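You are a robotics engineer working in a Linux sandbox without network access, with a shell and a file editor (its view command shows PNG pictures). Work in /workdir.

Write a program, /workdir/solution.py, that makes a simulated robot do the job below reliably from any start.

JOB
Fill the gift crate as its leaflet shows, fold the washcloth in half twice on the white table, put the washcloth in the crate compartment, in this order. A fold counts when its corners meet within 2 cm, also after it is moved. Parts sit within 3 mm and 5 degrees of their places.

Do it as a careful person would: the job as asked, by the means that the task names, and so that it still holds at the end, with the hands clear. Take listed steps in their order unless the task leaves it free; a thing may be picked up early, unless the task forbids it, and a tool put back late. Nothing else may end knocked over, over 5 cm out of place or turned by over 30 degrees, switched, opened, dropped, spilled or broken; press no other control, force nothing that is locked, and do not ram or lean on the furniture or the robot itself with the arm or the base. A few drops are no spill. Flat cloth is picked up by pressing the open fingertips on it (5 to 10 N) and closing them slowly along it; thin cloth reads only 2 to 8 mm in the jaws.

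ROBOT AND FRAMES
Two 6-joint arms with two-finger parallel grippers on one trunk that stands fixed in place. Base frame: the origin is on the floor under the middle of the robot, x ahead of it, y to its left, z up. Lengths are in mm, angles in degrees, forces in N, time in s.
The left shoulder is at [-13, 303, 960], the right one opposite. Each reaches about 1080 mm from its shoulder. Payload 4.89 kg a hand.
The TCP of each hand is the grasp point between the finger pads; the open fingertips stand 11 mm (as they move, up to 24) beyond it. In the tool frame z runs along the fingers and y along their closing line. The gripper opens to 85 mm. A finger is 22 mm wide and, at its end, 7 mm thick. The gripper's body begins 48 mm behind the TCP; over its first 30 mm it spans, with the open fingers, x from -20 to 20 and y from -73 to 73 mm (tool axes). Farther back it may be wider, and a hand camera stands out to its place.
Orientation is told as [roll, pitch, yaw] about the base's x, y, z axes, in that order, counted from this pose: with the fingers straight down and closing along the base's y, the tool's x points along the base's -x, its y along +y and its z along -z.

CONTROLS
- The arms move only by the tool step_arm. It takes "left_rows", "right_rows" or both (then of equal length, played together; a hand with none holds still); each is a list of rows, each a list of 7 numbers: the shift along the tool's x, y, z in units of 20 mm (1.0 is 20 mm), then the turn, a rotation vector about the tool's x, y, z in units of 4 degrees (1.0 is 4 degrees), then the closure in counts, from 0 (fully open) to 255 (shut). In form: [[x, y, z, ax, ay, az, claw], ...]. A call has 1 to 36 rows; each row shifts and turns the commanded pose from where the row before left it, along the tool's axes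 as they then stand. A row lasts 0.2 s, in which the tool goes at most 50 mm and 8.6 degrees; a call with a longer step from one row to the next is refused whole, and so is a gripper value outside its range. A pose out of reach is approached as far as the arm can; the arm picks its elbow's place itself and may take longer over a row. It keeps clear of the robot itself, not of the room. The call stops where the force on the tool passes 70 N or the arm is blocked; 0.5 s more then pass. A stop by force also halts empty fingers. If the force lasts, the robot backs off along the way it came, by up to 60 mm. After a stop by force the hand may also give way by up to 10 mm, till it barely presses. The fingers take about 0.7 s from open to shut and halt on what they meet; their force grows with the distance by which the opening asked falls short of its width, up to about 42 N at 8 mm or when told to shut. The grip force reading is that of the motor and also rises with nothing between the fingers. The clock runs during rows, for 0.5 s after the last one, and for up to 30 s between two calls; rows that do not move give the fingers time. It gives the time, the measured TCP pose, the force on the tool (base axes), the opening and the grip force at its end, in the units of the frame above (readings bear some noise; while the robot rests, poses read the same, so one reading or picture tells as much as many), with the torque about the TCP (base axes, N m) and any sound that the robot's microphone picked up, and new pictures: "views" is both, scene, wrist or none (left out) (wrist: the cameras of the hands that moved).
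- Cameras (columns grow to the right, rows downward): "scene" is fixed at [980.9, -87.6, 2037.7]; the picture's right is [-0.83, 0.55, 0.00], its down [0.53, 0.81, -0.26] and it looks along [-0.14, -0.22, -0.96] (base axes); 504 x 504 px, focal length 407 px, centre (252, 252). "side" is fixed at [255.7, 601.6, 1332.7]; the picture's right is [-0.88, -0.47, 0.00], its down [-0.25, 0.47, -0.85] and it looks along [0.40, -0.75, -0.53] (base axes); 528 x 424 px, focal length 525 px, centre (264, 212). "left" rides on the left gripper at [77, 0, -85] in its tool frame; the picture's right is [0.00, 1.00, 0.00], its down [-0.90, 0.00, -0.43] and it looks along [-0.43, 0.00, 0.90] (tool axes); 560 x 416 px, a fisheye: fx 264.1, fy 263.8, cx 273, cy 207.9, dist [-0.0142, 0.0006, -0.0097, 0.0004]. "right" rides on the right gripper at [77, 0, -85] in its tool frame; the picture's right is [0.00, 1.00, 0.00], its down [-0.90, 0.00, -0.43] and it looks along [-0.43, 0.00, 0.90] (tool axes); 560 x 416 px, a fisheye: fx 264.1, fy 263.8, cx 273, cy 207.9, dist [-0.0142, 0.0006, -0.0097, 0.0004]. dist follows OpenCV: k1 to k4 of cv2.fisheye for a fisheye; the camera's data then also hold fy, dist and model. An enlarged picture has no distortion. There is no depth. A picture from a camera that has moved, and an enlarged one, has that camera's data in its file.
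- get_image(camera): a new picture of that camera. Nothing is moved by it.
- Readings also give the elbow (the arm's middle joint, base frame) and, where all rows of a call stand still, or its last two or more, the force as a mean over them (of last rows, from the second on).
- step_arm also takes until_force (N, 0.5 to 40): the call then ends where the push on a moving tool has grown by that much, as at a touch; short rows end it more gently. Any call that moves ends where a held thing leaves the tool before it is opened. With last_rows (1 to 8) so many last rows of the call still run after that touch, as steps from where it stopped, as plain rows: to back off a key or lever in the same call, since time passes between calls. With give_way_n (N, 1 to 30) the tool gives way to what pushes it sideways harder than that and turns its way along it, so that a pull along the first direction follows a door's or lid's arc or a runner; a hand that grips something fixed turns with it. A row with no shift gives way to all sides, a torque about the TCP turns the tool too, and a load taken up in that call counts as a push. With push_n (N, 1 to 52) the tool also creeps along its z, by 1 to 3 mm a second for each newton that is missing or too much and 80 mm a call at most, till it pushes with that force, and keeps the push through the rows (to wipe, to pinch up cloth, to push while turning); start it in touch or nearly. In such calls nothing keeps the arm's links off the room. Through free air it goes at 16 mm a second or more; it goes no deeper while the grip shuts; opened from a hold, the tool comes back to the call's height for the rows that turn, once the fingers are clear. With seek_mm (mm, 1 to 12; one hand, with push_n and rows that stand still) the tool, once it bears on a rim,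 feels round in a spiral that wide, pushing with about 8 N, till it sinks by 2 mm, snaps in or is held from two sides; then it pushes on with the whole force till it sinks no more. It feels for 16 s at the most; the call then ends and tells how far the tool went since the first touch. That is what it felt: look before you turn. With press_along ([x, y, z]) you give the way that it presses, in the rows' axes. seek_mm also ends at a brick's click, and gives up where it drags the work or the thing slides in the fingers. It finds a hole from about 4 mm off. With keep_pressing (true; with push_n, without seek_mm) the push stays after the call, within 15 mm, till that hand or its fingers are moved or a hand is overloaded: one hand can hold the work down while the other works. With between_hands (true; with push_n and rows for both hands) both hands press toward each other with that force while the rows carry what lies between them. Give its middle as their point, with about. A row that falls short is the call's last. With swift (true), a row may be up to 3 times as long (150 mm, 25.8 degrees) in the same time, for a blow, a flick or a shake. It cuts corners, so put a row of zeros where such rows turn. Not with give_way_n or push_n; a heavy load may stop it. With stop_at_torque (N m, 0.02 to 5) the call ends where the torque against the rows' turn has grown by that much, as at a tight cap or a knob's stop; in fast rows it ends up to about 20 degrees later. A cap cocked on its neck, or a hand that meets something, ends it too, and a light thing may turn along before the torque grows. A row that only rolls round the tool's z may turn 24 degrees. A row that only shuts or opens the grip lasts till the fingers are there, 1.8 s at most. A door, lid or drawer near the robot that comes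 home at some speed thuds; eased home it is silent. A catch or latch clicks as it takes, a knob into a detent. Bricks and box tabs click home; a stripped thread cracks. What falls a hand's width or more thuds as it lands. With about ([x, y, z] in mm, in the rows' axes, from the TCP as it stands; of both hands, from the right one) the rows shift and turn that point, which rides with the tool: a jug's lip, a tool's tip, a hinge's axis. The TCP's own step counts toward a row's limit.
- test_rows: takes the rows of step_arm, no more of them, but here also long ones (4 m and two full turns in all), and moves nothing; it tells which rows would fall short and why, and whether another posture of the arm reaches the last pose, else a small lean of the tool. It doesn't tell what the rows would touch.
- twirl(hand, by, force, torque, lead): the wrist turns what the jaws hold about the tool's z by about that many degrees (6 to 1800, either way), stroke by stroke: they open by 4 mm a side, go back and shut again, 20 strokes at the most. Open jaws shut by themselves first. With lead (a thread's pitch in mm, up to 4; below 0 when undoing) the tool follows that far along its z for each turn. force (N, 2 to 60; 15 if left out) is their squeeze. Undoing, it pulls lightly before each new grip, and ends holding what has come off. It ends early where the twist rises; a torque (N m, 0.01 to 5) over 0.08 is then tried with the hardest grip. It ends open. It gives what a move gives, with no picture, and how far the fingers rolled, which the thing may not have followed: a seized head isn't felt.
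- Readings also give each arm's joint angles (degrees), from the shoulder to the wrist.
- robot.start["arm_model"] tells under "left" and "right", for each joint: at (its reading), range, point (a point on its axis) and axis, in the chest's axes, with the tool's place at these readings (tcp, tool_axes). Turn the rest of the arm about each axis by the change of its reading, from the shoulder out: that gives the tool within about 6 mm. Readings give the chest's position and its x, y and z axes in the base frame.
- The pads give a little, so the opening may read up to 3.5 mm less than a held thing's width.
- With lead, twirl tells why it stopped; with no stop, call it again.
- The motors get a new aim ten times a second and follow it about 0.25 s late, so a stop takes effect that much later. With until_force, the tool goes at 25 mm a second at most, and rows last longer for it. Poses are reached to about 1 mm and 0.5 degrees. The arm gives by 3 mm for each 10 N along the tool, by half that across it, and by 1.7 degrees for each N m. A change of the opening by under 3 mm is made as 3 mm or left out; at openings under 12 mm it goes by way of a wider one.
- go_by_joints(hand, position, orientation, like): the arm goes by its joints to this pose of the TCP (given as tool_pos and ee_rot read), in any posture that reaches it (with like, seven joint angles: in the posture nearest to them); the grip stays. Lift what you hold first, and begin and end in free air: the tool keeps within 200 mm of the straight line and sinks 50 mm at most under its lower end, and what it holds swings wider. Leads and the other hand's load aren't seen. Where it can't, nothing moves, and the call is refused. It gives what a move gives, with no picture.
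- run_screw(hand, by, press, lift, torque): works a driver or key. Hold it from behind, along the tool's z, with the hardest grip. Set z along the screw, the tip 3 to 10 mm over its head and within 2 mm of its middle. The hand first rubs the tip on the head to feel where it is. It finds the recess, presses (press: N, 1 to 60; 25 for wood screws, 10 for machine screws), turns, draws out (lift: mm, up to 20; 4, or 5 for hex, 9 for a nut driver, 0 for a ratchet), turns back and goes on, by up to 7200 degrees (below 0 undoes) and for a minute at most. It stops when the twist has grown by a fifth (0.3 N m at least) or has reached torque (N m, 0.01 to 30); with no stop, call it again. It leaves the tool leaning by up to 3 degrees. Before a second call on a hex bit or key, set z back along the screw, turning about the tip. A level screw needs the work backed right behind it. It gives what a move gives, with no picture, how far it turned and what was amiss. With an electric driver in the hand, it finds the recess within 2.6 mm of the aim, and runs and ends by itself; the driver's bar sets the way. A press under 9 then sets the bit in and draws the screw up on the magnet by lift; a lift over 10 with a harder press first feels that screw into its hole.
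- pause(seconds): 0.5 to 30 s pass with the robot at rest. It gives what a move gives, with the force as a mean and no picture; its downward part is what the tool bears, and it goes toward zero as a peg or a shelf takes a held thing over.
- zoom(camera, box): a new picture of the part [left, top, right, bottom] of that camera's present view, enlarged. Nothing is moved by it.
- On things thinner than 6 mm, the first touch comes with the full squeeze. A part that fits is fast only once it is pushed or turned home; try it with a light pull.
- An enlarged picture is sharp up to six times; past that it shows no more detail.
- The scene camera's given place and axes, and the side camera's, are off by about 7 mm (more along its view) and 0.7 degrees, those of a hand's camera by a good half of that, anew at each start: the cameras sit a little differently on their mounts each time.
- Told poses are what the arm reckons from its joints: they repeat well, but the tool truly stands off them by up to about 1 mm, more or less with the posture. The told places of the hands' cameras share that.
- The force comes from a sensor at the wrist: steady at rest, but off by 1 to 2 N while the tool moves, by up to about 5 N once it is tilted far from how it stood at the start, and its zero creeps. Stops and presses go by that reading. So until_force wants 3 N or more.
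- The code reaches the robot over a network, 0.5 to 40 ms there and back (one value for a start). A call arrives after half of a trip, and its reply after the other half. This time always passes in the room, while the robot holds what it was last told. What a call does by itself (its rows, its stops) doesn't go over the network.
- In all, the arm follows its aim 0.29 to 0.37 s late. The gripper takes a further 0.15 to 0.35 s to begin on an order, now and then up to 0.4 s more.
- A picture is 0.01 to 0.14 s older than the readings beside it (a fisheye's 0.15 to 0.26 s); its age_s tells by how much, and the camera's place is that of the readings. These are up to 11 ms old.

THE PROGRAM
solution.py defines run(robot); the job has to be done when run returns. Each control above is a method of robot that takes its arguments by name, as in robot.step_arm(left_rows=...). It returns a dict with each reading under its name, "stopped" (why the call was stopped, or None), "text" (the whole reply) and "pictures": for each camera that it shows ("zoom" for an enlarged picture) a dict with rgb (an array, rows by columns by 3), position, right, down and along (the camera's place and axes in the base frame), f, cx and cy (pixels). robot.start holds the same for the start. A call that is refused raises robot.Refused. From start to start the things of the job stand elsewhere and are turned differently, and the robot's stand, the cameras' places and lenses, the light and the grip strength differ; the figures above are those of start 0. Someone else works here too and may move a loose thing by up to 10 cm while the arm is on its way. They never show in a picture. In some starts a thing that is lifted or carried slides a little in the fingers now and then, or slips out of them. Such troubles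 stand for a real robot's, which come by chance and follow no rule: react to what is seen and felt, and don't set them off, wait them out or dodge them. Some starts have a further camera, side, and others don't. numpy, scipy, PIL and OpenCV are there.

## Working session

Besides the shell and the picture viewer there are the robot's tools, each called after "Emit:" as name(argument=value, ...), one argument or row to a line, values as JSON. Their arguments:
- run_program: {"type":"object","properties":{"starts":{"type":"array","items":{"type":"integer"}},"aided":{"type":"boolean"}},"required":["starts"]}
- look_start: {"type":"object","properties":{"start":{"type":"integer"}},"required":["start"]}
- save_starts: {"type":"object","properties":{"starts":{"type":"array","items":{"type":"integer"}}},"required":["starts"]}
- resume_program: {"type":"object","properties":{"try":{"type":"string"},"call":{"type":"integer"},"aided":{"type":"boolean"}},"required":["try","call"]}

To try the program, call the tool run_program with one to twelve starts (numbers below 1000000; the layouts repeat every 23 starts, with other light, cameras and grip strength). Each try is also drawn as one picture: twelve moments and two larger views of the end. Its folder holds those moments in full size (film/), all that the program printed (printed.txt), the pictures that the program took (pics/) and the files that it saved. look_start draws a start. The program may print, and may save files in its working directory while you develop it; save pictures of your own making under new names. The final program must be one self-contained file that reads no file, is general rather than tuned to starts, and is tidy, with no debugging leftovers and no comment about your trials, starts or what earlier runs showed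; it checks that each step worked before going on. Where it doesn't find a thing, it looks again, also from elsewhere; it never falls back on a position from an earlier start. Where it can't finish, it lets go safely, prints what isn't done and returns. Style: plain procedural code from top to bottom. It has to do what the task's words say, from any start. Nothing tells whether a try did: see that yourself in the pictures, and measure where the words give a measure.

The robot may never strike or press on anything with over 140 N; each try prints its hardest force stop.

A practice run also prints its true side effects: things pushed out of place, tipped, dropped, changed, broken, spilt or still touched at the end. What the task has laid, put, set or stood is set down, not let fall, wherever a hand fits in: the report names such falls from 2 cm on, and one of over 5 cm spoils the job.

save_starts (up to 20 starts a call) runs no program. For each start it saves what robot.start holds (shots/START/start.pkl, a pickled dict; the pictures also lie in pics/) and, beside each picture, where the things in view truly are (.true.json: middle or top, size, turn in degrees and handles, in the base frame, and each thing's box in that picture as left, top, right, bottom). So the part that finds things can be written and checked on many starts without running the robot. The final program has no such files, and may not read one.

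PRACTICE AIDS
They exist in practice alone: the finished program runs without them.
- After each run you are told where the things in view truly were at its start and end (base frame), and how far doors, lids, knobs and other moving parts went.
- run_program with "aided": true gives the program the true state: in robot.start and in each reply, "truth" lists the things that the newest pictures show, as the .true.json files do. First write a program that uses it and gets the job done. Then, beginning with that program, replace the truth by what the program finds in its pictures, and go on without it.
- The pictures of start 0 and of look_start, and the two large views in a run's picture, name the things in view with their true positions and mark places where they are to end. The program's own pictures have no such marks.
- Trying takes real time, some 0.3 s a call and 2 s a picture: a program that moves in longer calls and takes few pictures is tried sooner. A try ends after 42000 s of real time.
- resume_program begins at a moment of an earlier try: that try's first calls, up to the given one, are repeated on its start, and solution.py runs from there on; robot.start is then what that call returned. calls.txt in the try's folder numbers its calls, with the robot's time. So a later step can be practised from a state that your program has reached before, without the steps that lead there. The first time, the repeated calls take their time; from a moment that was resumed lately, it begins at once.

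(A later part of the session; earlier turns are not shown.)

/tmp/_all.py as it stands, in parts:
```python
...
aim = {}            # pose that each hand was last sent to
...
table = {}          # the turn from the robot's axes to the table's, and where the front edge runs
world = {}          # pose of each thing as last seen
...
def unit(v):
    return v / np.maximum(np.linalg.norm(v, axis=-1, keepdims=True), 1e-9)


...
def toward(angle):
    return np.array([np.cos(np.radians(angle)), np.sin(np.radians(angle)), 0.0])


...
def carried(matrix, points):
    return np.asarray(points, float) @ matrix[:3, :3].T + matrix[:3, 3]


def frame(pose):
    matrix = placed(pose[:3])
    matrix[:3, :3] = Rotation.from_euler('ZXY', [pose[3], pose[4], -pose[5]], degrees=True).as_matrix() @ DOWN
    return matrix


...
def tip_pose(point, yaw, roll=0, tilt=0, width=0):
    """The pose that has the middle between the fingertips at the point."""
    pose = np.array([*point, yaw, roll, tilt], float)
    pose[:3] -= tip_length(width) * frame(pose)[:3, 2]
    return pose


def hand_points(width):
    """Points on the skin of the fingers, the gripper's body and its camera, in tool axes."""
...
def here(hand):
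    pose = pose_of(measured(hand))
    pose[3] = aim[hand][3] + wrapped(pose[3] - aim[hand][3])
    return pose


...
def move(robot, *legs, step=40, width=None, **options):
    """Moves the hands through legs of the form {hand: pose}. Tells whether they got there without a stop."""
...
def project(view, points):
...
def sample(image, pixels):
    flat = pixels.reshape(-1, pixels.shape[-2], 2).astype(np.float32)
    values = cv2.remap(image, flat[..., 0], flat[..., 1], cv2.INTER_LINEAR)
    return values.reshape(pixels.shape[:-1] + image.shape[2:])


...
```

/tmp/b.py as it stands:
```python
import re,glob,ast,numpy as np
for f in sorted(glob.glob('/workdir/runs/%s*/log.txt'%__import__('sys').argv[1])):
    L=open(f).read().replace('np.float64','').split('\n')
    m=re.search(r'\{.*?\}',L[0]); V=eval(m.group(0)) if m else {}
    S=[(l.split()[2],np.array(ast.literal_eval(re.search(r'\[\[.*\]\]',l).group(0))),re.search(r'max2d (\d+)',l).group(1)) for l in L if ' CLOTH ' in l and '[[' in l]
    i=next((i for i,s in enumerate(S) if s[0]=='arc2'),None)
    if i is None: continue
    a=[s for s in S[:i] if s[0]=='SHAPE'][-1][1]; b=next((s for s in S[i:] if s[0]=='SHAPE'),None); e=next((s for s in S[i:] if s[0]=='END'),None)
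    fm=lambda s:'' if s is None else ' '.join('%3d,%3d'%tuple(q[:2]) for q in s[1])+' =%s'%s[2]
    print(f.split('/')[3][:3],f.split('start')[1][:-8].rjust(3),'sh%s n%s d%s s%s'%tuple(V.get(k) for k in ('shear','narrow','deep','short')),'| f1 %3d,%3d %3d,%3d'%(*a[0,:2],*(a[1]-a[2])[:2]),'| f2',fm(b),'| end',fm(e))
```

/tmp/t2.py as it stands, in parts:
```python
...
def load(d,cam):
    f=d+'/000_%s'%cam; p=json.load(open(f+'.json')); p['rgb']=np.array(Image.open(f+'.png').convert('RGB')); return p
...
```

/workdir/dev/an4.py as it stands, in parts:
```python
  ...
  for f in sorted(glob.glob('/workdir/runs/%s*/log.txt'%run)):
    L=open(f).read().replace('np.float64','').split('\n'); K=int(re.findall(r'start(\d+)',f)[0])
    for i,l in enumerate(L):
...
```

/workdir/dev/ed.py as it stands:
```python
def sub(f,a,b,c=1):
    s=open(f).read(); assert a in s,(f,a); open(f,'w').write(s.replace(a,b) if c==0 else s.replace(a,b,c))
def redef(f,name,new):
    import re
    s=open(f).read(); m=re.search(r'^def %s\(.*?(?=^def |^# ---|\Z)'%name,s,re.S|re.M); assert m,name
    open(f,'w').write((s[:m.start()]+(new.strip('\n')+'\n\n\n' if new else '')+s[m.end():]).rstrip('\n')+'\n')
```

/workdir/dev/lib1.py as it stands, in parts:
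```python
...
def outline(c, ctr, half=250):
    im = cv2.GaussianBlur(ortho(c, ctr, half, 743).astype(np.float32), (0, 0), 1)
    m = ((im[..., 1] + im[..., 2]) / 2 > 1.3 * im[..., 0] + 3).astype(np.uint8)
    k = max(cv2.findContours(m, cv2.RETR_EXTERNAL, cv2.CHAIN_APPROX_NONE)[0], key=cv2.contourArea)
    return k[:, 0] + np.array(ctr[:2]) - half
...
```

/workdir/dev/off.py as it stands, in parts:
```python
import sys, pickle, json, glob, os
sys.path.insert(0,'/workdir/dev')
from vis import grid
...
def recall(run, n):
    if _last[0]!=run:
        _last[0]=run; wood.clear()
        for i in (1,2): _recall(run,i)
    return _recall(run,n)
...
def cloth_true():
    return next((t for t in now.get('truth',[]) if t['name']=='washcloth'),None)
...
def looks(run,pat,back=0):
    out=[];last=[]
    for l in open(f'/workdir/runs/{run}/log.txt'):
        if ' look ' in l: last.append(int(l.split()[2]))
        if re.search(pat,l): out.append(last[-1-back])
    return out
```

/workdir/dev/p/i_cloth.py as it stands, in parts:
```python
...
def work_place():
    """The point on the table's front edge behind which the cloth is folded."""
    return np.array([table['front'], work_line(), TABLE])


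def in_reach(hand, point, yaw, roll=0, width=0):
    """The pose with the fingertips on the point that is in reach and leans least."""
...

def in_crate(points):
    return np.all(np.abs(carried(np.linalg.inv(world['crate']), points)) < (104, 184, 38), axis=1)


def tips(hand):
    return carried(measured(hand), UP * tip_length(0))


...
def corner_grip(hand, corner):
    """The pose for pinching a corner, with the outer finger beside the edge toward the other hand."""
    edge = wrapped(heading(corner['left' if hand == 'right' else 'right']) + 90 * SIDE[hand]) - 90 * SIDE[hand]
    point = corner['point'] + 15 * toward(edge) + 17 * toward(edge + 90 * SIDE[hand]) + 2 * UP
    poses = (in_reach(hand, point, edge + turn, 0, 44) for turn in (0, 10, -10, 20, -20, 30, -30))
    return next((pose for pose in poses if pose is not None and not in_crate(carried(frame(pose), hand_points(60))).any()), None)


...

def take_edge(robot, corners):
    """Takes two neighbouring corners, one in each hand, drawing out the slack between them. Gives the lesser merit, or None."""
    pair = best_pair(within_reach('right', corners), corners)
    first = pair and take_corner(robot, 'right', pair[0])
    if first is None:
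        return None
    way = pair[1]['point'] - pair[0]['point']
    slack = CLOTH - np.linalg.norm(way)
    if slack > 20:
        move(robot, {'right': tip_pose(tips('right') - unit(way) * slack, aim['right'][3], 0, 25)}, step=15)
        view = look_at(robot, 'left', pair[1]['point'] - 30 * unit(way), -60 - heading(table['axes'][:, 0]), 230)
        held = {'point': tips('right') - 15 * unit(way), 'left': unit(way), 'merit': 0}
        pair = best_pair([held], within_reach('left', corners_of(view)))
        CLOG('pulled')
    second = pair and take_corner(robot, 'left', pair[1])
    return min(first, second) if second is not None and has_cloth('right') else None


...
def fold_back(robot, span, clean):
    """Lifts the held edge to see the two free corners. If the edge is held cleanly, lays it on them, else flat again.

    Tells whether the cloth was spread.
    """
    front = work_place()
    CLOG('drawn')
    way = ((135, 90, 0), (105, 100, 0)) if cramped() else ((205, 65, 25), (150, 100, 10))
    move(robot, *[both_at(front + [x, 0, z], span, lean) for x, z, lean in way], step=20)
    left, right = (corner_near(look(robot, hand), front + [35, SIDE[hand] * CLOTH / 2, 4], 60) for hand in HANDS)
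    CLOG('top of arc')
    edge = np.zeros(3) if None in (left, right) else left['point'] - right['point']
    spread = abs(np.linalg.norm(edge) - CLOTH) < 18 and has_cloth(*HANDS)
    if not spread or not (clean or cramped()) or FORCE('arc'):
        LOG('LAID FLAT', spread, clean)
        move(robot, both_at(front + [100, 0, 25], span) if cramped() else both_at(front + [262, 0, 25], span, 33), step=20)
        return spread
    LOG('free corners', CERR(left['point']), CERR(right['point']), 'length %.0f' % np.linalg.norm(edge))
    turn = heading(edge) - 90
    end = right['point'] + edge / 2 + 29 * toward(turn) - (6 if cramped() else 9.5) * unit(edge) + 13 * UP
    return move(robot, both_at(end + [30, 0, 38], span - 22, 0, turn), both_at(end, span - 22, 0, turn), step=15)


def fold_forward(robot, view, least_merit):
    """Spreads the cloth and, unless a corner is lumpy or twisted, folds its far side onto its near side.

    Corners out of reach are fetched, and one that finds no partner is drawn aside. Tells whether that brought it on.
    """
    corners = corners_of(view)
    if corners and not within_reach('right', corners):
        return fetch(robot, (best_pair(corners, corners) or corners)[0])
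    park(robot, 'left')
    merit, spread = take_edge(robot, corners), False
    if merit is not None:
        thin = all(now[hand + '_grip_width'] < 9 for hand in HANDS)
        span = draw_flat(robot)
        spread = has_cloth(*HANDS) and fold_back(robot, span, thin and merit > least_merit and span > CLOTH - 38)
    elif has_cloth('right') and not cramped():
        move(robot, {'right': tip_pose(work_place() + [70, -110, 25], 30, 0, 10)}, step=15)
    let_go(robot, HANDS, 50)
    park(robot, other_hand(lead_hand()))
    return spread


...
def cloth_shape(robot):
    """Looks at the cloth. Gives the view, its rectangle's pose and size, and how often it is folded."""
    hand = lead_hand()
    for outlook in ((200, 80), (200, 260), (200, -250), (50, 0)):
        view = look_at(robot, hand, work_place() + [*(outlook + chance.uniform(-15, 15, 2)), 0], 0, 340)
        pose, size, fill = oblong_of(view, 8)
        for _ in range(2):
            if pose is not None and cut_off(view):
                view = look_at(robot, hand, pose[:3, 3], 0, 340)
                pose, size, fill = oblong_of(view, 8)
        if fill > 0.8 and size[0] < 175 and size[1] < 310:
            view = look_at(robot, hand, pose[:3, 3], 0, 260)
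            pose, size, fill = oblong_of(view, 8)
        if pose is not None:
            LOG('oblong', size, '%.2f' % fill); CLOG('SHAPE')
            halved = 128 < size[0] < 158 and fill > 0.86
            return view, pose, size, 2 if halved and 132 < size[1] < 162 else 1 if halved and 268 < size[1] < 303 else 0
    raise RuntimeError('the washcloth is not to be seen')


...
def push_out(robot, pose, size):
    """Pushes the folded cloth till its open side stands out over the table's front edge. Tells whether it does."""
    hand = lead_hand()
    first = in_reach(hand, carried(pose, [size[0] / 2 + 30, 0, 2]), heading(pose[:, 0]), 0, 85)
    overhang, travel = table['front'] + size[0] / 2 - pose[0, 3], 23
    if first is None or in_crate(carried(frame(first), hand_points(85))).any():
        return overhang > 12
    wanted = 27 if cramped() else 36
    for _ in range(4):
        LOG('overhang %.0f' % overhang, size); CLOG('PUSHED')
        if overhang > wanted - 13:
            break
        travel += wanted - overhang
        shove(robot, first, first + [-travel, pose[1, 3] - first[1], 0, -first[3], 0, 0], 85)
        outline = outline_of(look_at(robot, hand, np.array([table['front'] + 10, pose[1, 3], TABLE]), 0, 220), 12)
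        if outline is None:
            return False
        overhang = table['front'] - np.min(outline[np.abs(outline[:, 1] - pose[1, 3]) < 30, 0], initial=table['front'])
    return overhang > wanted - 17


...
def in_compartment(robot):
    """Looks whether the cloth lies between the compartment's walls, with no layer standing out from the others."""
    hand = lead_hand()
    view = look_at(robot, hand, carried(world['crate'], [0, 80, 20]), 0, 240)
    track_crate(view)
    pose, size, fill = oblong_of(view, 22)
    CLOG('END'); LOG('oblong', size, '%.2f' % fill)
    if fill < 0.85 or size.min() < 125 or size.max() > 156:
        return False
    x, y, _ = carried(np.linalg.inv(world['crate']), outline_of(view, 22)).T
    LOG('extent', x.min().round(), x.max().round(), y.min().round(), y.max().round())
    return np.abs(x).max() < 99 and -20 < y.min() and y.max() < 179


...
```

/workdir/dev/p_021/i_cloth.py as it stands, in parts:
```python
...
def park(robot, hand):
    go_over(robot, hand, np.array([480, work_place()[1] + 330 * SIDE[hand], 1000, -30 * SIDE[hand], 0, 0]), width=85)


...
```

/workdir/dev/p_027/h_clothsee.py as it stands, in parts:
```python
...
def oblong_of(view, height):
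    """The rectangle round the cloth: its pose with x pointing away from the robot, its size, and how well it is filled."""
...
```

View /workdir/runs/030_start97/film.png

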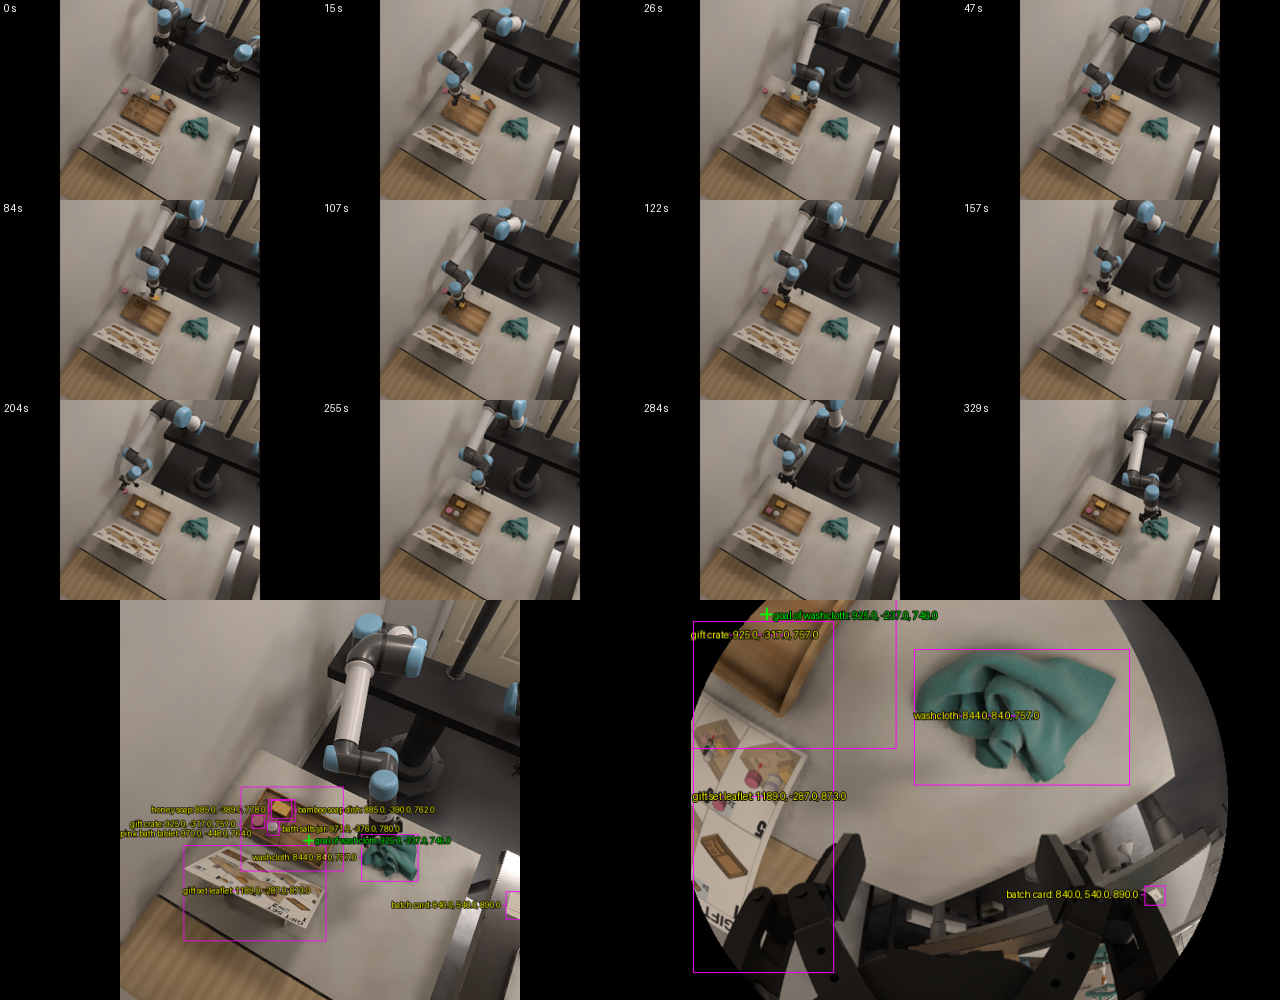

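```bash
cd /workdir/runs; cat > /tmp/d.py <<'E'
import re,glob
n=0;runs=0
for f in sorted(glob.glob('/workdir/runs/0[123]*/log.txt')):
    L=open(f).read().replace('np.float64','').split('\n')
    if not any('PLAN' in l for l in L): continue
    runs+=1; name=None
    for i,l in enumerate(L):
        if ' PLAN ' in l: name=l.split()[2]; plan=l
        if ' grip ' in l: tg=float(l.split()[0])
        if 'left the tool' in l and ' move ' in l and name:
            m=re.search(r"\[\('(.)', (\[.*?\]), (\[.*?\])",l); a=eval(m.group(2)); d=eval(m.group(3))
            loc=next((x for x in L[i:] if ' located ' in x),'')
            if name=='vial' or 0: print(f.split('/')[3],name,'from',re.search(r'array\(\[(.*?)\]',plan).group(1).replace(' ','')[:18],'at',[round(p+q) for p,q in zip(a[:3],d)],'goal',[round(p) for p in a[:2]],re.search(r'row \d+',l).group(0),'->',' '.join(loc.split()[3:])[:75])
            n+=1
        if 'SEATED vial' in l: break
print(runs,'runs',n,'slips')
E
python3 /tmp/d.py; for k in 101 104 105 102; do echo == $k; awk '/REDO/{f=1} f' 030_start$k/log.txt | grep -E "REDO|STIR|CLOTH SHAPE|oblong|LAID|ASTRAY|stopped|unfold|pinched" | sed 's/np.float64//g; s/CLOTH //' | cut -c1-135 | head -${N:-26}; done
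```

```text
018_start77 vial from 684.2,-393.6,770.2 at [708, -406, 812] goal [722, -414] row 18 -> [ 682.1 -405.6 752.4] lean 87 q 0.75 ERR [ 0.1 0.4 -0.6] tilt 90
019_start99 vial from 678.5,-478.3,787.1 at [766, -501, 849] goal [834, -519] row 15 -> [ 745.7 -496. 772. ] lean 0 q 0.78 ERR [-0.3 -0. 0. ] tilt 0
024_start65 vial from 659.4,-421.4,787.1 at [774, -415, 851] goal [848, -412] row 16 -> [ 722.7 -421.7 751.4] lean 89 q 0.79 ERR [ 0.1 -0.2 -1.6] tilt 90
030_start101 vial from 717.5,-442.6,786.8 at [741, -438, 847] goal [833, -424] row 8 -> [ 727.2 -446. 772. ] lean 0 q 0.82 ERR [ 0.2 -1.8 0. ] tilt 0
030_start97 vial from 707.2,-285.3,786.8 at [789, -372, 847] goal [882, -466] row 13 -> [ 787. -373.9 832. ] lean 0 q 0.00 ERR [-113.2 -222.9 819. ] tilt 90
82 runs 39 slips
== 101
577.4 REDO B
577.4 STIR [765.6  18.6 761.3 -85.7   0.    0. ]
588.5 move [('r', [765.6, 18.6, 761.3, -85.7, 0.0, 0.0], [-0.4, -0.5, 13.9, -0.3, -0.3, -0.2], [-0.7, 1.2, 3.2], [-0.18, 0.01, 0.0], 44
596.5 pinched right [765.6  18.6  12.1] tilt -0.20000274156582262 yaw -86 8.8 
611.9 oblong [143.6 155.5] 0.85
611.9 SHAPE [109, 305, 3] [[4, -4, 6], [75, 43, 15], [63, 36, 22]] max2d 87 3d 88 open 0.27 top 54.0
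627.7 pinched right [735.5  46.8   6. ] tilt 0.0 yaw 128 8.0 
647.4 pinched left [764.8  53.5  11.7] tilt 0.0 yaw -99 9.7 
653.3 move [('l', [569.2, 210.6, 1024.0, -90.0, 0.0, 0.0], [-1.7, -22.4, 1.0, 0.1, 0.0, 1.8], [-0.1, -7.8, -0.2], [-0.3, -0.07, -0.03],
660.7 LAID FLAT False False
677.6 oblong [122.4 251.4] 0.65
677.6 SHAPE [194, 367, 6] [[67, -123, 4], [65, -115, -3], [21, -1, -3]] max2d 141 3d 141 open 0.23 top 54.0
702.4 pinched right [834.1 100.2   7.5] tilt 15.0 yaw 77 4.0 
722.9 oblong [141.3 270.7] 0.63
722.9 SHAPE [27, 237, 4] [[190, -53, 9], [163, -48, 16], [23, -6, -1]] max2d 198 3d 198 open 0.29 top 65.0
722.9 STIR [725.4 -51.7 761.3 -53.    0.    0. ]
732.5 move [('r', [725.4, -51.7, 761.3, -53.0, 0.0, 0.0], [0.8, -0.0, 17.7, -0.3, 0.2, -0.1], [-0.2, -0.1, 2.5], [0.03, -0.14, -0.02], 
741.7 pinched right [726.5 -51.5  12. ] tilt -0.1000006092366997 yaw -53 4.4 
756.5 oblong [151.7 212.3] 0.68
756.5 SHAPE [1, 354, 3] [[52, 63, 14], [107, 106, 24], [25, 16, 0]] max2d 151 3d 153 open 0.29 top 52.0
781.9 oblong [151.5 211.7] 0.68
781.9 SHAPE [1, 354, 3] [[52, 63, 14], [107, 106, 24], [25, 16, 0]] max2d 151 3d 153 open 0.29 top 52.0
807.4 oblong [152.  211.9] 0.68
807.4 SHAPE [1, 354, 3] [[52, 63, 14], [107, 106, 24], [25, 16, 0]] max2d 151 3d 153 open 0.29 top 52.0
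807.4 STIR [680.2 177.5 761.3  52.2   0.    0. ]
816.8 move [('r', [680.2, 177.5, 761.3, 52.2, 0.0, 0.0], [0.9, 0.9, 14.0, -0.2, 0.3, 0.1], [-0.3, 0.4, 2.7], [-0.04, 0.02, 0.01], 44.3)
== 104
408.1 REDO C
416.6 move [('r', [682.4, 11.0, 761.3, 2.3, 0.0, 0.0], [-0.9, 0.3, 16.5, -0.3, 0.0, -0.2], [0.1, 0.0, 3.3], [-0.01, 0.07, 0.01], 43.7)]
424.1 pinched right [681.9  10.7  12.5] tilt -0.2000000000000001 yaw 2 4.4 
425.1 unfold pinch [48, 227, 3] [[-1, 2, 6], [-2, 1, 13], [0, 30, 18]] max2d 30 3d 35 open 0.26 top 43.0
429.3 unfold up [70, 429, 83] [[43, -3, -80], [-7, -3, 6], [20, 16, 196]] max2d 50 3d 278 open 0.13 top 317.0
439.5 oblong [161.4 293. ] 0.66
439.5 SHAPE [178, 425, 3] [[-66, -3, 0], [-26, -54, 0], [-112, -215, 0]] max2d 243 3d 243 open 0.44 top 39.0
456.5 pinched right [781.6  77.    4.3] tilt -10.0 yaw 191 4.4 
462.6 move [('l', [718.6, -47.4, 881.2, -60.0, 0.0, 0.0], [-66.6, 135.2, 33.6, 8.8, 0.1, -0.2], [-0.6, 0.3, 0.2], [-0.05, -0.11, -0.01]
480.1 oblong [178.  249.8] 0.78
480.1 SHAPE [152, 288, 3] [[-29, 53, 0], [-37, -118, 0], [-183, -30, -106]] max2d 186 3d 214 open 0.48 top 31.0
491.8 oblong [178.  249.3] 0.79
491.8 SHAPE [152, 288, 3] [[-29, 53, 0], [-37, -118, 0], [-183, -30, -106]] max2d 186 3d 214 open 0.48 top 31.0
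491.8 STIR [753.1  24.1 761.3  74.4   0.    0. ]
501.9 move [('r', [753.1, 24.1, 761.3, 74.4, 0.0, 0.0], [0.5, 0.2, 7.3, -0.2, 0.0, -0.2], [-0.1, 0.1, 2.7], [-0.02, 0.06, 0.0], 44.3)] 
508.9 pinched right [754.4  24.2   6.2] tilt -0.2000000000000003 yaw 74 4.4 
523.5 oblong [181.7 296. ] 0.62
523.5 SHAPE [182, 270, 3] [[15, 104, 5], [36, 120, 2], [-199, -14, -2]] max2d 271 3d 271 open 0.45 top 54.0
539.1 pinched right [789.5  28.3   2.8] tilt 0.0 yaw 171 4.8 
589.3 pinched left [598.6 -10.9 -73.8] tilt 0.0 yaw 6 0.0 
599.1 pinched left [599.3  -8.1 -26.8] tilt 0.0 yaw -0 0.0 
624.3 pinched left [598.5 -15.1 -71.8] tilt 0.0 yaw -0 0.0 
629.3 move [('r', [686.3, -10.9, 788.6, 30.0, 0.0, 10.0], [20.2, -3.0, -0.8, 32.2, 0.3, 3.5], [0.1, -1.0, 1.1], [0.14, 0.01, 0.07], 4.8
633.4 move [('l', [597.9, -15.2, 865.0, -0.2, -0.4, 2.1], [1.4, -0.7, -125.1, 0.0, 0.1, -0.3], [-7.1, 0.7, 2.3], [-0.07, -0.93, 0.09], 
634.8 move [('l', [478.4, 431.2, 1000.0, -30.0, 0.0, 0.0], [120.4, -447.0, -256.4, 30.0, -0.3, 0.9], [-7.9, 1.0, -2.7], [-0.15, -0.81, 
636.2 move [('r', [731.9, 166.5, 964.9, 0.2, 0.0, 20.0], [-25.0, -179.5, -114.0, 61.5, 0.4, -6.9], [4.0, 1.6, -1.0], [-0.11, 0.25, -0.1
== 105
589.9 REDO C
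598.0 move [('r', [676.4, -30.3, 761.3, 1.3, 0.0, 0.0], [1.4, -0.1, 16.1, 0.0, -0.1, 0.4], [-0.9, -0.1, 3.7], [-0.06, -0.02, -0.03], 44
605.4 pinched right [678.1 -30.4  12.9] tilt 0.4000006092158173 yaw 1 4.0 
606.5 unfold pinch [35, 225, 3] [[-1, 0, 6], [-1, 1, 14], [0, 30, 19]] max2d 30 3d 36 open 0.26 top 45.0
610.8 unfold up [80, 482, 78] [[118, 12, -75], [10, -22, 5], [25, -14, 200]] max2d 119 3d 292 open 0.13 top 314.0
621.8 oblong [145.6 298.3] 0.65
621.8 SHAPE [117, 383, 2] [[62, 87, 26], [38, -27, 1], [-73, -171, 1]] max2d 293 3d 294 open 0.38 top 43.0
640.7 pinched right [680.1 -69.3   4.7] tilt 0.0 yaw 110 7.2 
653.8 oblong [143.8 304. ] 0.65
653.8 SHAPE [114, 377, 2] [[63, 87, 27], [38, -28, 1], [-73, -174, 1]] max2d 296 3d 297 open 0.38 top 42.0
672.8 pinched right [681.5 -83.8   4.5] tilt 0.0 yaw 96 6.8 
695.4 oblong [144.2 309.8] 0.65
695.4 SHAPE [109, 368, 2] [[65, 101, 29], [38, -27, 1], [-64, -177, 1]] max2d 309 3d 310 open 0.39 top 41.0
695.4 STIR [747.8  38.8 761.3  42.3   0.    0. ]
704.8 move [('r', [747.8, 38.8, 761.3, 42.3, 0.0, 0.0], [-0.3, 0.6, 15.2, -0.1, 0.0, -0.1], [-0.3, 0.2, 3.5], [0.02, -0.02, -0.01], 44.
712.5 pinched right [747.4  40.2   9.6] tilt -0.10000000000000332 yaw 42 5.2 
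723.5 oblong [222.2 244.8] 0.70
723.5 SHAPE [140, 353, 3] [[86, 118, 1], [48, -18, 0], [-5, -190, 4]] max2d 322 3d 322 open 0.48 top 41.0
739.6 pinched right [ 768.1 -121.8    3.7] tilt 0.0 yaw 122 3.2 
756.7 pinched left [738.2  59.9  10.8] tilt 0.0 yaw -68 6.8 
771.0 LAID FLAT False False
786.9 oblong [256.4 283.9] 0.67
786.9 SHAPE [63, 352, 7] [[191, -125, 20], [152, 230, -3], [105, 126, 9]] max2d 358 3d 358 open 0.65 top 31.0
801.7 pinched right [709.6  55.2   3.1] tilt 0.0 yaw 63 4.0 
815.6 pinched left [836.1 255.8   3.6] tilt 0.0 yaw -123 5.2 
850.0 oblong [151.4 285.4] 0.92
== 102
449.3 REDO B
449.3 STIR [ 723.6 -122.8  761.3    0.4    0.     0. ]
458.1 move [('r', [723.6, -122.8, 761.3, 0.4, 0.0, 0.0], [0.6, -0.0, 15.0, -0.2, 0.1, 0.2], [-0.9, -0.5, 3.0], [0.03, -0.07, 0.02], 44.
465.1 pinched right [ 725.  -122.8   13.2] tilt 0.20000030461533194 yaw 0 7.2 
475.8 oblong [245.9 158.6] 0.66
475.8 SHAPE [61, 239, 3] [[0, -4, 6], [183, -38, 1], [186, -24, 9]] max2d 188 3d 189 open 0.37 top 36.0
491.1 pinched right [ 863.7 -147.6    6.1] tilt 0.0 yaw 129 6.4 
514.8 pinched left [ 700.2 -121.2    5.4] tilt 0.0 yaw -5 8.4 
522.0 move [('l', [570.5, 116.3, 1024.0, -90.0, 0.0, 0.0], [0.8, -10.9, -0.5, -0.1, -0.1, 0.3], [0.1, -1.1, 0.1], [0.11, 0.01, 0.01], 6
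529.5 LAID FLAT False False
545.6 oblong [201.2 267.3] 0.70
545.6 SHAPE [287, 230, 10] [[30, 22, -7], [-8, 271, -6], [-163, 198, -7]] max2d 271 3d 271 open 0.51 top 41.0
561.7 pinched right [ 812.6 -124.8    7.2] tilt 0.0 yaw 98 6.4 
581.4 pinched left [738.4  -1.6   6. ] tilt 0.0 yaw -38 4.8 
595.5 LAID FLAT False True
611.3 oblong [174.6 300.2] 0.74
611.3 SHAPE [122, 265, 8] [[60, -29, 15], [101, 249, -5], [-5, 180, -4]] max2d 282 3d 282 open 0.5 top 33.0
611.3 STIR [876.4 -16.7 763.4  85.2   0.   15. ]
621.9 move [('r', [876.4, -16.7, 763.4, 85.2, 0.0, 15.0], [-0.0, -0.5, 7.1, 0.4, 0.3, 0.1], [0.1, 0.6, 2.8], [-0.08, 0.08, 0.02], 44.4)
628.2 pinched right [876.3 -10.7   9.1] tilt 15.100197537543853 yaw 86 8.4 
640.7 oblong [138.5 192.2] 0.74
640.7 SHAPE [186, 381, 3] [[43, -32, 0], [81, 90, 0], [-39, 72, 0]] max2d 134 3d 134 open 0.26 top 56.0
656.7 pinched right [853.6   0.5   4.5] tilt -10.0 yaw 139 4.4 
673.7 pinched left [790.9  50.4  10.7] tilt 0.0 yaw -76 0.0 
684.6 pinched left [775.   43.6  11.4] tilt 0.0 yaw -70 3.6 
698.6 LAID FLAT False True
```

```bash
cd /workdir/runs; for r in 029 030; do ls -l --time-style=+%T ${r}_*/log.txt ${r}_*/v/001.pkl | awk '{print $6}' | sort | sed -n '1p;$p' | tr '\n' ' '; echo; done; nproc; uptime; for k in 98 99; do echo == $k; awk '/REDO/{f=1} f' 030_start$k/log.txt | grep -E "REDO|STIR|CLOTH|LAID|ASTRAY|pinched|span|thud" | sed 's/np.float64//g; s/CLOTH //' | cut -c1-115 | awk '{print} /unseen|, -7[0-9][0-9]\] \[\[/{exit}' | tail -14; done; python3 /tmp/b.py 030 | sed 's/shNone nNone dNone sNone//'; for k in 111 134 42; do echo == $k; grep -E "CLOTH (SHAPE|PUSHED|clamped|END)|overhang" 030_start$k/log.txt | cut -d' ' -f2- | sed 's/CLOTH //; s/3d.*//' | cut -c1-120 | tail -7; done
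```

```text
02:52:23 03:41:20 
05:21:35 06:53:14 
2
 07:56:01 up 1 day,  7:37,  0 users,  load average: 0.00, 0.00, 0.00
== 98
513.8 top of arc [98, 392, 9] [[52, -126, 81], [73, -56, 10], [-25, 24, -2]] max2d 170 3d 189 open 0.2 top 114.0
513.8 LAID FLAT False False
529.0 SHAPE [105, 391, 13] [[182, -110, -7], [118, -50, -10], [-28, 23, -6]] max2d 250 3d 250 open 0.4 top 36.0
548.7 SHAPE [105, 391, 13] [[182, -110, -7], [118, -50, -10], [-28, 23, -6]] max2d 250 3d 250 open 0.4 top 36.0
548.7 STIR [819.4 106.3 763.4 -11.    0.   15. ]
565.5 pinched right [827.  105.9   9.4] tilt 15.300000000000002 yaw -11 8.8 
578.2 SHAPE [-42, 329, 5] [[44, -45, -2], [99, 6, -2], [93, 19, -2]] max2d 99 3d 99 open 0.34 top 41.0
604.7 pinched right [596.2  64.8 -31.4] tilt 0.0 yaw 53 4.0 
611.6 pulled [-114, 228, -33] [[86, 58, -315], [-70, -8, -202], [-33, 68, -182]] max2d 170 3d 332 open 0.15 top 2.0
624.6 pinched left [543.4  84.7 -46.6] tilt 0.0 yaw -110 0.0 
634.3 pinched left [535.8  78.7 -27.2] tilt 0.0 yaw -108 0.0 
644.4 pinched left [530.4  78.9 -35.6] tilt 0.0 yaw -101 0.0 
660.7 move [('r', [632.5, 352.4, 904.1, -0.5, 0.0, 45.0], [13.5, -28.9, 9.3, 0.1, -0.1, -3.9], [-0.3, -2.8, -3.0], 
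668.3 SHAPE [-108, 329, -718] [[87, -149, -19], [60, 48, -19], [171, 44, -19]] max2d 212 3d 212 open 0.38 top -690.
== 99
744.5 pinched left [726.6  40.6   3.7] tilt 0.0 yaw -90 8.9 
750.4 span 247 [0.6, -1.8, -0.6] [0.4, 0.9, -1.3]
755.6 drawn [250, 220, 40] [[-198, 106, -37], [-107, 251, -36], [83, 229, -37]] max2d 307 3d 307 open 0.54 top 65.0
758.1 top of arc [54, 316, 3] [[92, -93, 117], [129, 133, 26], [60, 154, 0]] max2d 250 3d 276 open 0.28 top 144.0
758.1 LAID FLAT False False
773.9 SHAPE [54, 322, 3] [[266, -63, 0], [290, 110, 1], [87, 149, 2]] max2d 311 3d 311 open 0.63 top 45.0
773.9 STIR [787.8  42.4 761.3  50.5   0.    0. ]
791.4 pinched right [788.2  41.6   8.5] tilt -0.0 yaw 50 10.7 
805.0 SHAPE [-32, 470, -77] [[198, -106, 80], [297, 39, 81], [54, 132, 81]] max2d 300 3d 311 open 0.62 top 35.0
821.7 pinched right [862.  134.5   7.2] tilt -25.0 yaw 189 4.1 
827.3 move [('l', [809.8, -3.0, 881.2, -60.0, 0.0, 0.0], [-129.9, 125.9, 46.5, 11.9, 0.1, -0.2], [0.1, -0.2, -0.2],
827.3 pulled [-18, 444, -264] [[0, -139, 142], [110, -9, 268], [-7, 132, 156]] max2d 271 3d 290 open 0.19 top 45.0
830.0 move [('l', [623.5, 1.3, 842.3, 16.5, 0.0, 0.0], [56.5, 121.9, 85.8, -64.6, 0.2, -0.0], [0.2, -0.3, -0.3], [0
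854.2 SHAPE [65, 290, -737] [[17, 16, 0], [-210, 137, 8], [-35, 107, 1]] max2d 257 3d 257 open 0.41 top -696.0
030 100  | f1   2,  5  -3,-23 | f2  -1,  0   5,  5  19, 17 =26 | end 
030 101  | f1   3,  3   0,-20 | f2   0, -2  -4,  1   2, -1 =6 | end 
030 102  | f1   2,  2   0,-16 | f2   0, -2   0, -2   4, -1 =4 | end   7, -4  23,-11   6,  6 =26
030 103  | f1   7,  0   6,-14 | f2   2,  1   3, -4   3,  4 =8 | end  -5, -3   7,  5  -8, 10 =17
030 104  | f1   2,  5   1,-14 | f2   0,  1  -2,  1   2,  5 =6 | end 
030 105  | f1   1,  3   3,-17 | f2  -1,  0  -1,  1   3,  4 =6 | end -21,-19 -17, -8 -48, -5 =49
030 111  | f1   1,  1   0,-18 | f2   0,  0  -1,  8   4,  8 =10 | end   5, -4  -4,  1  -2,  5 =13
030 134  | f1  13, -5   0,-12 | f2   8, -8   3, -7   3,  7 =17 | end   6,-10   1,-10  -2,  7 =20
030  42  | f1  12,  0  -5,-21 | f2   4, -7  -2,  0   2,  5 =14 | end  14,-13   0, -7   1,  0 =20
030  98  | f1   4,  0   8,-12 | f2   2,  1   3,  1   4,  6 =8 | end 
030  99  | f1   4,  1   1,-19 | f2   0, -2   0,  1   5,  2 =6 | end 
== 111
overhang -8 [144.6 139.6]
PUSHED [11, 190, 6] [[0, 0, 6], [-1, 8, 10], [4, 8, 20]] max2d 10 
overhang 24 [144.6 139.6]
PUSHED [-19, 192, -1] [[-1, 0, 5], [-3, 7, 15], [2, 9, 26]] max2d 10 
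SHAPE [-24, 95, -3] [[-1, -1, 6], [-2, 7, 16], [2, 7, 28]] max2d 10 
clamped [-24, 98, 18] [[-1, -2, 7], [9, 1, 27], [21, 9, 36]] max2d 26 
END [188, 15, 12] [[5, -4, 4], [-4, 1, 11], [-2, 5, 20]] max2d 13 
== 134
overhang -19 [145.6 156.5]
PUSHED [25, 189, 8] [[8, -8, 5], [3, -7, 24], [3, 7, 28]] max2d 17 
overhang 21 [145.6 156.5]
PUSHED [-19, 191, 3] [[6, -9, 9], [2, -7, 27], [2, 7, 32]] max2d 17 
SHAPE [-17, 101, 5] [[6, -7, 7], [2, -8, 23], [2, 6, 28]] max2d 15 
clamped [-25, 108, 10] [[0, -9, 6], [3, -14, 18], [13, 0, 33]] max2d 18 
END [189, 17, 11] [[6, -10, 4], [1, -10, 13], [-2, 7, 21]] max2d 20 
== 42
overhang 2 [145.6 145.7]
PUSHED [6, 200, 8] [[4, -7, 2], [-2, 0, 19], [2, 5, 24]] max2d 14 
overhang 25 [145.6 145.7]
PUSHED [-18, 201, 2] [[4, -8, 4], [-3, -2, 20], [2, 3, 27]] max2d 12 
SHAPE [-23, 103, -1] [[3, -7, 4], [-4, -2, 20], [1, 2, 27]] max2d 11 
clamped [-26, 107, 15] [[0, -9, 6], [3, -7, 26], [10, 0, 30]] max2d 14 
END [176, 23, 13] [[14, -13, 2], [0, -7, 10], [1, 0, 17]] max2d 20 
```

```bash
cd /workdir/runs; cat > /tmp/c.py <<'E'
import pickle,glob,numpy as np,re,sys
for d in sorted(glob.glob('/workdir/runs/'+sys.argv[1])):
    L=open(d+'/log.txt').read().replace('np.float64','').split('\n'); last=None
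    at={int(l.split()[2]):i for i,l in enumerate(L) if ' look ' in l}
    for f in sorted(glob.glob(d+'/v/*.pkl')):
        raw,nw,*_=pickle.load(open(f,'rb')); n=int(f[-7:-4])
        t=next((t for t in nw.get('truth',[]) if t['name']=='crate compartment'),None)
        if t is None: continue
        p=np.array(t['top'][:2])
        if last and np.linalg.norm(p-last[1])>float(sys.argv[2]):
            print('==',d.split('/')[-1],last[0],n,last[1],p)
            for l in L[at[last[0]]:at[n]]:
                if ' move ' in l:
                    for m in re.finditer(r"\('(.)', (\[.*?\]), (\[.*?\]), (\[.*?\])",l):
                        a=eval(m.group(2))
                        if a[2]<850 and a[1]<p[1]+200: print('   ',l.split()[0],m.group(1),[round(x) for x in a],m.group(4),'ASTRAY'*('ASTRAY' in l))
                elif re.search('STIR|pinched|pulled|LAID',l): print('   ',l[:60])
        last=(n,p)
E
python3 /tmp/c.py '030_start10[0-5]' 8 | cut -c1-120 | head -90
```

```text
== 030_start100 61 62 [ 877. -286.] [ 874. -294.]
    635.9 pinched right [866.  -49.3   6. ] tilt -5.0 yaw 145 7.
    639.5 r [860, -180, 784, 146, 0, 25] [0.8, 3.4, 0.9] 
== 030_start101 77 78 [ 872. -193.] [ 861. -209.]
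    846.0 r [841, -12, 798, 166, 0, -5] [-0.4, 0.1, -1.2] 
    847.2 r [841, -12, 771, 166, 0, -5] [0.0, 0.3, 0.8] 
    851.3 pinched right [844.4 -12.7   6.9] tilt -5.0 yaw 166 6.
    852.4 r [842, -12, 791, 166, 0, -6] [0.0, -0.1, -1.5] 
    854.7 r [810, -100, 785, 166, 0, 25] [0.6, 2.7, 1.4] 
== 030_start101 83 84 [ 861. -210.] [ 889. -263.]
    921.3 pinched right [837.7 -58.3   5.5] tilt 0.0 yaw 89 4.8 
    924.9 r [915, -160, 783, 89, 0, 25] [-0.4, 3.7, 2.9] 
== 030_start102 49 50 [ 875. -288.] [ 869. -299.]
    485.0 r [863, -148, 797, 129, 0, 0] [-0.5, 0.3, 0.4] 
    486.1 r [863, -148, 770, 129, 0, 0] [-0.6, 0.1, 1.1] 
    491.1 pinched right [ 863.7 -147.6    6.1] tilt 0.0 yaw 129 
    492.2 r [864, -148, 790, 129, 0, 0] [-0.5, 0.2, -0.4] 
    494.3 r [887, -191, 783, 129, 0, 25] [1.2, 3.7, 1.3] 
== 030_start102 56 57 [ 869. -299.] [ 873. -312.]
    556.5 r [812, -124, 797, 98, 0, 0] [-0.2, 0.0, 0.5] 
    557.6 r [812, -124, 770, 98, 0, 0] [-0.7, 0.0, 1.1] 
    561.7 pinched right [ 812.6 -124.8    7.2] tilt 0.0 yaw 98 6
    563.5 r [812, -125, 791, 98, 0, 0] [-0.4, -0.4, 0.0] 
    565.4 r [850, -204, 786, 98, 0, 25] [-0.4, 3.5, 0.4] 
== 030_start104 67 68 [ 875. -188.] [ 928. -246.]
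    703.4 r [721, -50, 797, 151, 0, 0] [-0.1, 0.6, 0.8] 
    704.4 r [721, -50, 770, 151, 0, 0] [0.4, 0.2, 0.8] 
    710.6 pinched right [720.9 -49.7   2.6] tilt 0.0 yaw 151 4.4
    711.6 r [721, -50, 787, 151, 0, 0] [0.6, 0.1, -0.4] 
    714.2 r [840, -119, 780, 151, 0, 25] [-0.8, 1.7, 2.6] 
== 030_start105 72 73 [ 876. -236.] [ 880. -273.]
    732.8 r [767, -122, 797, 122, 0, 0] [-0.3, 0.2, 0.5] 
    733.9 r [767, -122, 770, 122, 0, 0] [-0.4, 0.4, 0.9] 
    739.6 pinched right [ 768.1 -121.8    3.7] tilt 0.0 yaw 122 
    740.7 r [768, -122, 788, 121, 0, 0] [-0.2, 0.0, -0.1] 
    742.2 r [775, -161, 782, 121, 0, 25] [-0.5, 2.4, 2.4] 
```

```bash
cd /workdir/runs; cat > /tmp/q.py <<'E'
import re,glob,pickle
out=[]
for f in sorted(glob.glob('/workdir/runs/0[23]*/log.txt')):
    if int(f.split('/')[3][:3])<24: continue
    L=open(f).read().replace('np.float64','').split('\n')
    i=next((i for i,l in enumerate(L) if 'pinched right' in l),None)
    if i is None: continue
    tb=pickle.load(open(sorted(glob.glob(f[:-7]+'v/*.pkl'))[-1],'rb'))
    p=[float(x) for x in re.search(r'\[(.*?)\]',L[i]).group(1).split()]
    a=eval(re.search(r"\('r', (\[.*?\])",L[i+2]).group(1)) if "('r'" in L[i+2] else None
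    out.append((round(p[0]-tb[5]['front']), a and round(a[0]-tb[5]['front']), a and round(a[1]-tb[2]['crate'][1,3]), a and round(((a[0]-p[0])**2+(a[1]-p[1])**2)**.5)))
print(sorted(out,key=lambda o:o[0]))
E
python3 /tmp/q.py; grep -n "def sample" -A12 ../dev/p/d_see.py; grep -n "def view_of" -A28 ../dev/p/d_see.py
```

```text
[(-5, 66, -50, 461), (30, -43, 430, 82), (33, -41, 400, 83), (36, -31, 359, 76), (37, -33, 358, 80), (40, 66, -56, 287), (41, None, None, None), (41, None, None, None), (42, 66, -57, 253), (42, None, None, None), (43, None, None, None), (43, None, None, None), (44, None, None, None), (44, None, None, None), (44, None, None, None), (45, None, None, None), (46, None, None, None), (46, None, None, None), (47, None, None, None), (55, 66, -59, 285), (56, 66, -49, 245), (57, -33, 503, 92), (70, -24, 411, 101), (91, 21, 446, 80), (97, 43, 348, 90), (109, 54, 361, 75), (110, 32, 428, 79), (111, 33, 425, 80), (113, 58, 358, 74), (114, 43, 476, 72), (130, 42, 431, 92), (134, 47, 435, 91), (136, 64, 378, 93), (137, 76, 301, 112), (138, 77, 301, 111), (147, 61, 460, 91), (148, 63, 462, 89), (148, 65, 463, 88), (148, 63, 460, 89), (150, 66, 466, 88), (151, 66, 463, 89), (157, 95, 340, 80), (158, 79, 386, 99)]
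65:def sample(image, pixels):
66-    flat = pixels.reshape(-1, pixels.shape[-2], 2).astype(np.float32)
67-    values = cv2.remap(image, flat[..., 0], flat[..., 1], cv2.INTER_LINEAR)
68-    return values.reshape(pixels.shape[:-1] + image.shape[2:])
69-
70-
71-def in_sight(view, points):
72-    """Which points lie inside the picture and not behind the camera's own gripper."""
73-    pixels = project(view, points)
74-    height, width = view['rgb'].shape[:2]
75-    seen = (np.abs(pixels - [width / 2, height / 2]) < [width / 2 - 5, height / 2 - 5]).all(-1)
76-    if 'dist' in view:
77-        seen &= np.linalg.norm(pixels - [view['cx'], view['cy']], axis=-1) < view['f']
4:def view_of(picture, name):
5-    """A picture with its camera's told pose, its colours and edges, and the state of the hand that took it."""
6-    told = placed(picture['position'])
7-    told[:3, :3] = np.transpose([picture['right'], picture['down'], picture['along']])
8-    view = dict(picture, name=name, told=table['axes'] @ told)
9-    if name in HANDS:
10-        view.update(tool=measured(name), width=now[name + '_grip_width'])
11-    rgb = cv2.GaussianBlur(picture['rgb'].astype(np.float32), (0, 0), 0.6) + 4
12-    if name not in white:
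13-        pixels = rgb[::3, ::3][rgb[::3, ::3].max(2) < 250]
14-        white[name] = np.median(pixels[pixels.min(1) > np.percentile(pixels.min(1), 75)], axis=0)
15-    rgb /= white[name]
16-    red, blue = np.log(rgb[..., 0] / rgb[..., 1]), np.log(rgb[..., 2] / rgb[..., 1])
17-    view.update(hue=np.degrees(np.arctan2(blue, red)), strength=np.hypot(red, blue) * (rgb.max(2) > 0.16))
18-    view['red'] = cv2.GaussianBlur(red, (0, 0), 1)
19-    if name not in wood and coloured(view, 'crate').mean() > 0.02:
20-        wood[name] = np.median(red[coloured(view, 'crate') > 0])
21-    root = np.sqrt(rgb)
22-    view['tones'] = np.dstack([root.mean(2), 2 * (root[..., 0] - root[..., 1]), 2 * (root[..., 2] - root[..., 1])])
23-    return view
24-
25-
26-def look(robot, name):
27-    if name in HANDS:
28-        robot.pause(seconds=0.5)
29-    now.update(robot.get_image(camera=name))
30-    return view_of(now['pictures'][name], name)
31-
32-
```

```bash
cd /workdir/dev; cp -r p p_030; cd p; cat > /tmp/e.py <<'E'
import sys; sys.path.insert(0,'/workdir/dev')
from ed import *
f='i_cloth.py'
redef(f,'in_crate','''
def in_crate(points, margin=4):
    return np.all(np.abs(carried(np.linalg.inv(world['crate']), points)) < np.add((100, 180, 34), margin), axis=1)
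''')
sub(f,"""    poses = (in_reach(hand, point, edge + turn, 0, 44) for turn""","""    if point[0] < table['front'] + 5:
        return None
    poses = (in_reach(hand, point, edge + turn, 0, 44) for turn""")
sub(f,"""def take_edge(robot, corners):""",'''def draw_out(robot, way, slack):
    """Draws the corner in the right hand along the way by the slack, or as far as the crate and the table's edge allow."""
    goal = here('right')
    for gone in np.linspace(0, min(slack, 120), 13):
        pose = tip_pose(tips('right') + gone * way, aim['right'][3], 0, 25)
        if pose[0] < table['front'] - 55 or in_crate(carried(frame(pose), hand_points(0)), 15).any():
            break
        goal = pose
    move(robot, {'right': goal}, step=15)


def take_edge(robot, corners):''')
sub(f,"        move(robot, {'right': tip_pose(tips('right') - unit(way) * slack, aim['right'][3], 0, 25)}, step=15)\n","        draw_out(robot, -unit(way), slack)\n")
sub(f,"""        move(robot, {'right': tip_pose(work_place() + [70, -110, 25], 30, 0, 10)}, step=15)
""","""        park(robot, 'left')
        aside = [230, -70, 40] if tips('right')[0] < table['front'] + 40 else [70, -110, 25]
        move(robot, {'right': tip_pose(work_place() + aside, 30, 0, 10)}, step=15)
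""")
sub(f,"+ 29 * toward(turn)","+ 28 * toward(turn)")
sub(f,"wanted = 27 if","wanted = 29 if")
sub(f,"""            return view, pose, size, 2 if halved and 132 < size[1] < 162 else 1 if halved and 268 < size[1] < 303 else 0
""","""            if halved and 132 < size[1] < 162 and layers_meet(view, pose, size, 14):
                return view, pose, size, 2
            return view, pose, size, int(halved and 268 < size[1] < 303)
""")
sub(f,"size.max() > 156:","size.max() > 158 or not layers_meet(view, pose, size, 28):")
open('h_clothsee.py','a').write('''

def layers_meet(view, pose, size, height):
    """Whether the top layer of the twice folded cloth reaches its open corner: no edge shows well inside the outline."""
    grid = np.dstack([*np.mgrid[0:70, 0:70] - size[:, None, None] / 2, np.full((70, 70), height)])
    shade = np.log(sample(view['tones'], project(view, carried(pose, grid)))[..., 0])
    profiles = np.array([shade[14:50].mean(0), shade[:, 24:60].mean(1)])
    return np.abs(gaussian_filter1d(profiles, 1.5, order=1)[:, 27:50]).max() < 0.012
''')
E
python3 /tmp/e.py; cd ..; cat > /tmp/v.py <<'E'
exec(open('/workdir/dev/off.py').read())
res=[]
for d in sorted(glob.glob('/workdir/runs/0[23][0-9]_start*')):
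    run=d.split('/')[-1]
    if not os.path.exists(d+'/log.txt'): continue
    for tag in ('CLOTH SHAPE','CLOTH END'):
      for n in looks(run,tag+r'.*max2d \d\d? '):
        try: v=recall(run,n)
        except Exception as e: continue
        t=cloth_true(); h=8 if 'SHAPE' in tag else 22
        pose,size,fill=oblong_of(v,h)
        if pose is None or size.max()>165 or t is None: continue
        o=np.array(t['own_corners']); sp=np.linalg.norm((o[:,None]-o[None])[...,:2],axis=2).max()
        res.append((round(sp),run,tag[6:9],bool(layers_meet(v,pose,size,h+6))))
print(len(res)); print([r for r in sorted(res) if not r[3]]); print([r[0] for r in sorted(res) if r[3]])
E
python3 /tmp/v.py
```

```text
134
[(26, '029_start65', 'END', False), (27, '029_start65', 'SHA', False), (28, '029_start65', 'SHA', False), (71, '030_start105', 'SHA', False)]
[3, 4, 4, 4, 5, 6, 6, 6, 6, 6, 6, 6, 6, 6, 7, 7, 7, 7, 7, 7, 8, 8, 8, 8, 8, 8, 8, 8, 8, 9, 9, 9, 9, 9, 9, 9, 10, 10, 10, 10, 10, 10, 10, 10, 10, 10, 11, 11, 11, 11, 11, 11, 11, 12, 12, 13, 13, 13, 13, 13, 13, 14, 14, 14, 14, 14, 14, 15, 15, 15, 15, 15, 15, 16, 16, 16, 16, 16, 16, 16, 16, 16, 16, 17, 17, 17, 17, 17, 17, 18, 18, 19, 19, 19, 19, 19, 20, 20, 20, 21, 21, 22, 22, 22, 23, 23, 23, 24, 24, 24, 25, 25, 26, 26, 26, 26, 28, 29, 30, 30, 31, 32, 32, 33, 34, 35, 49, 49, 50, 87]
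```

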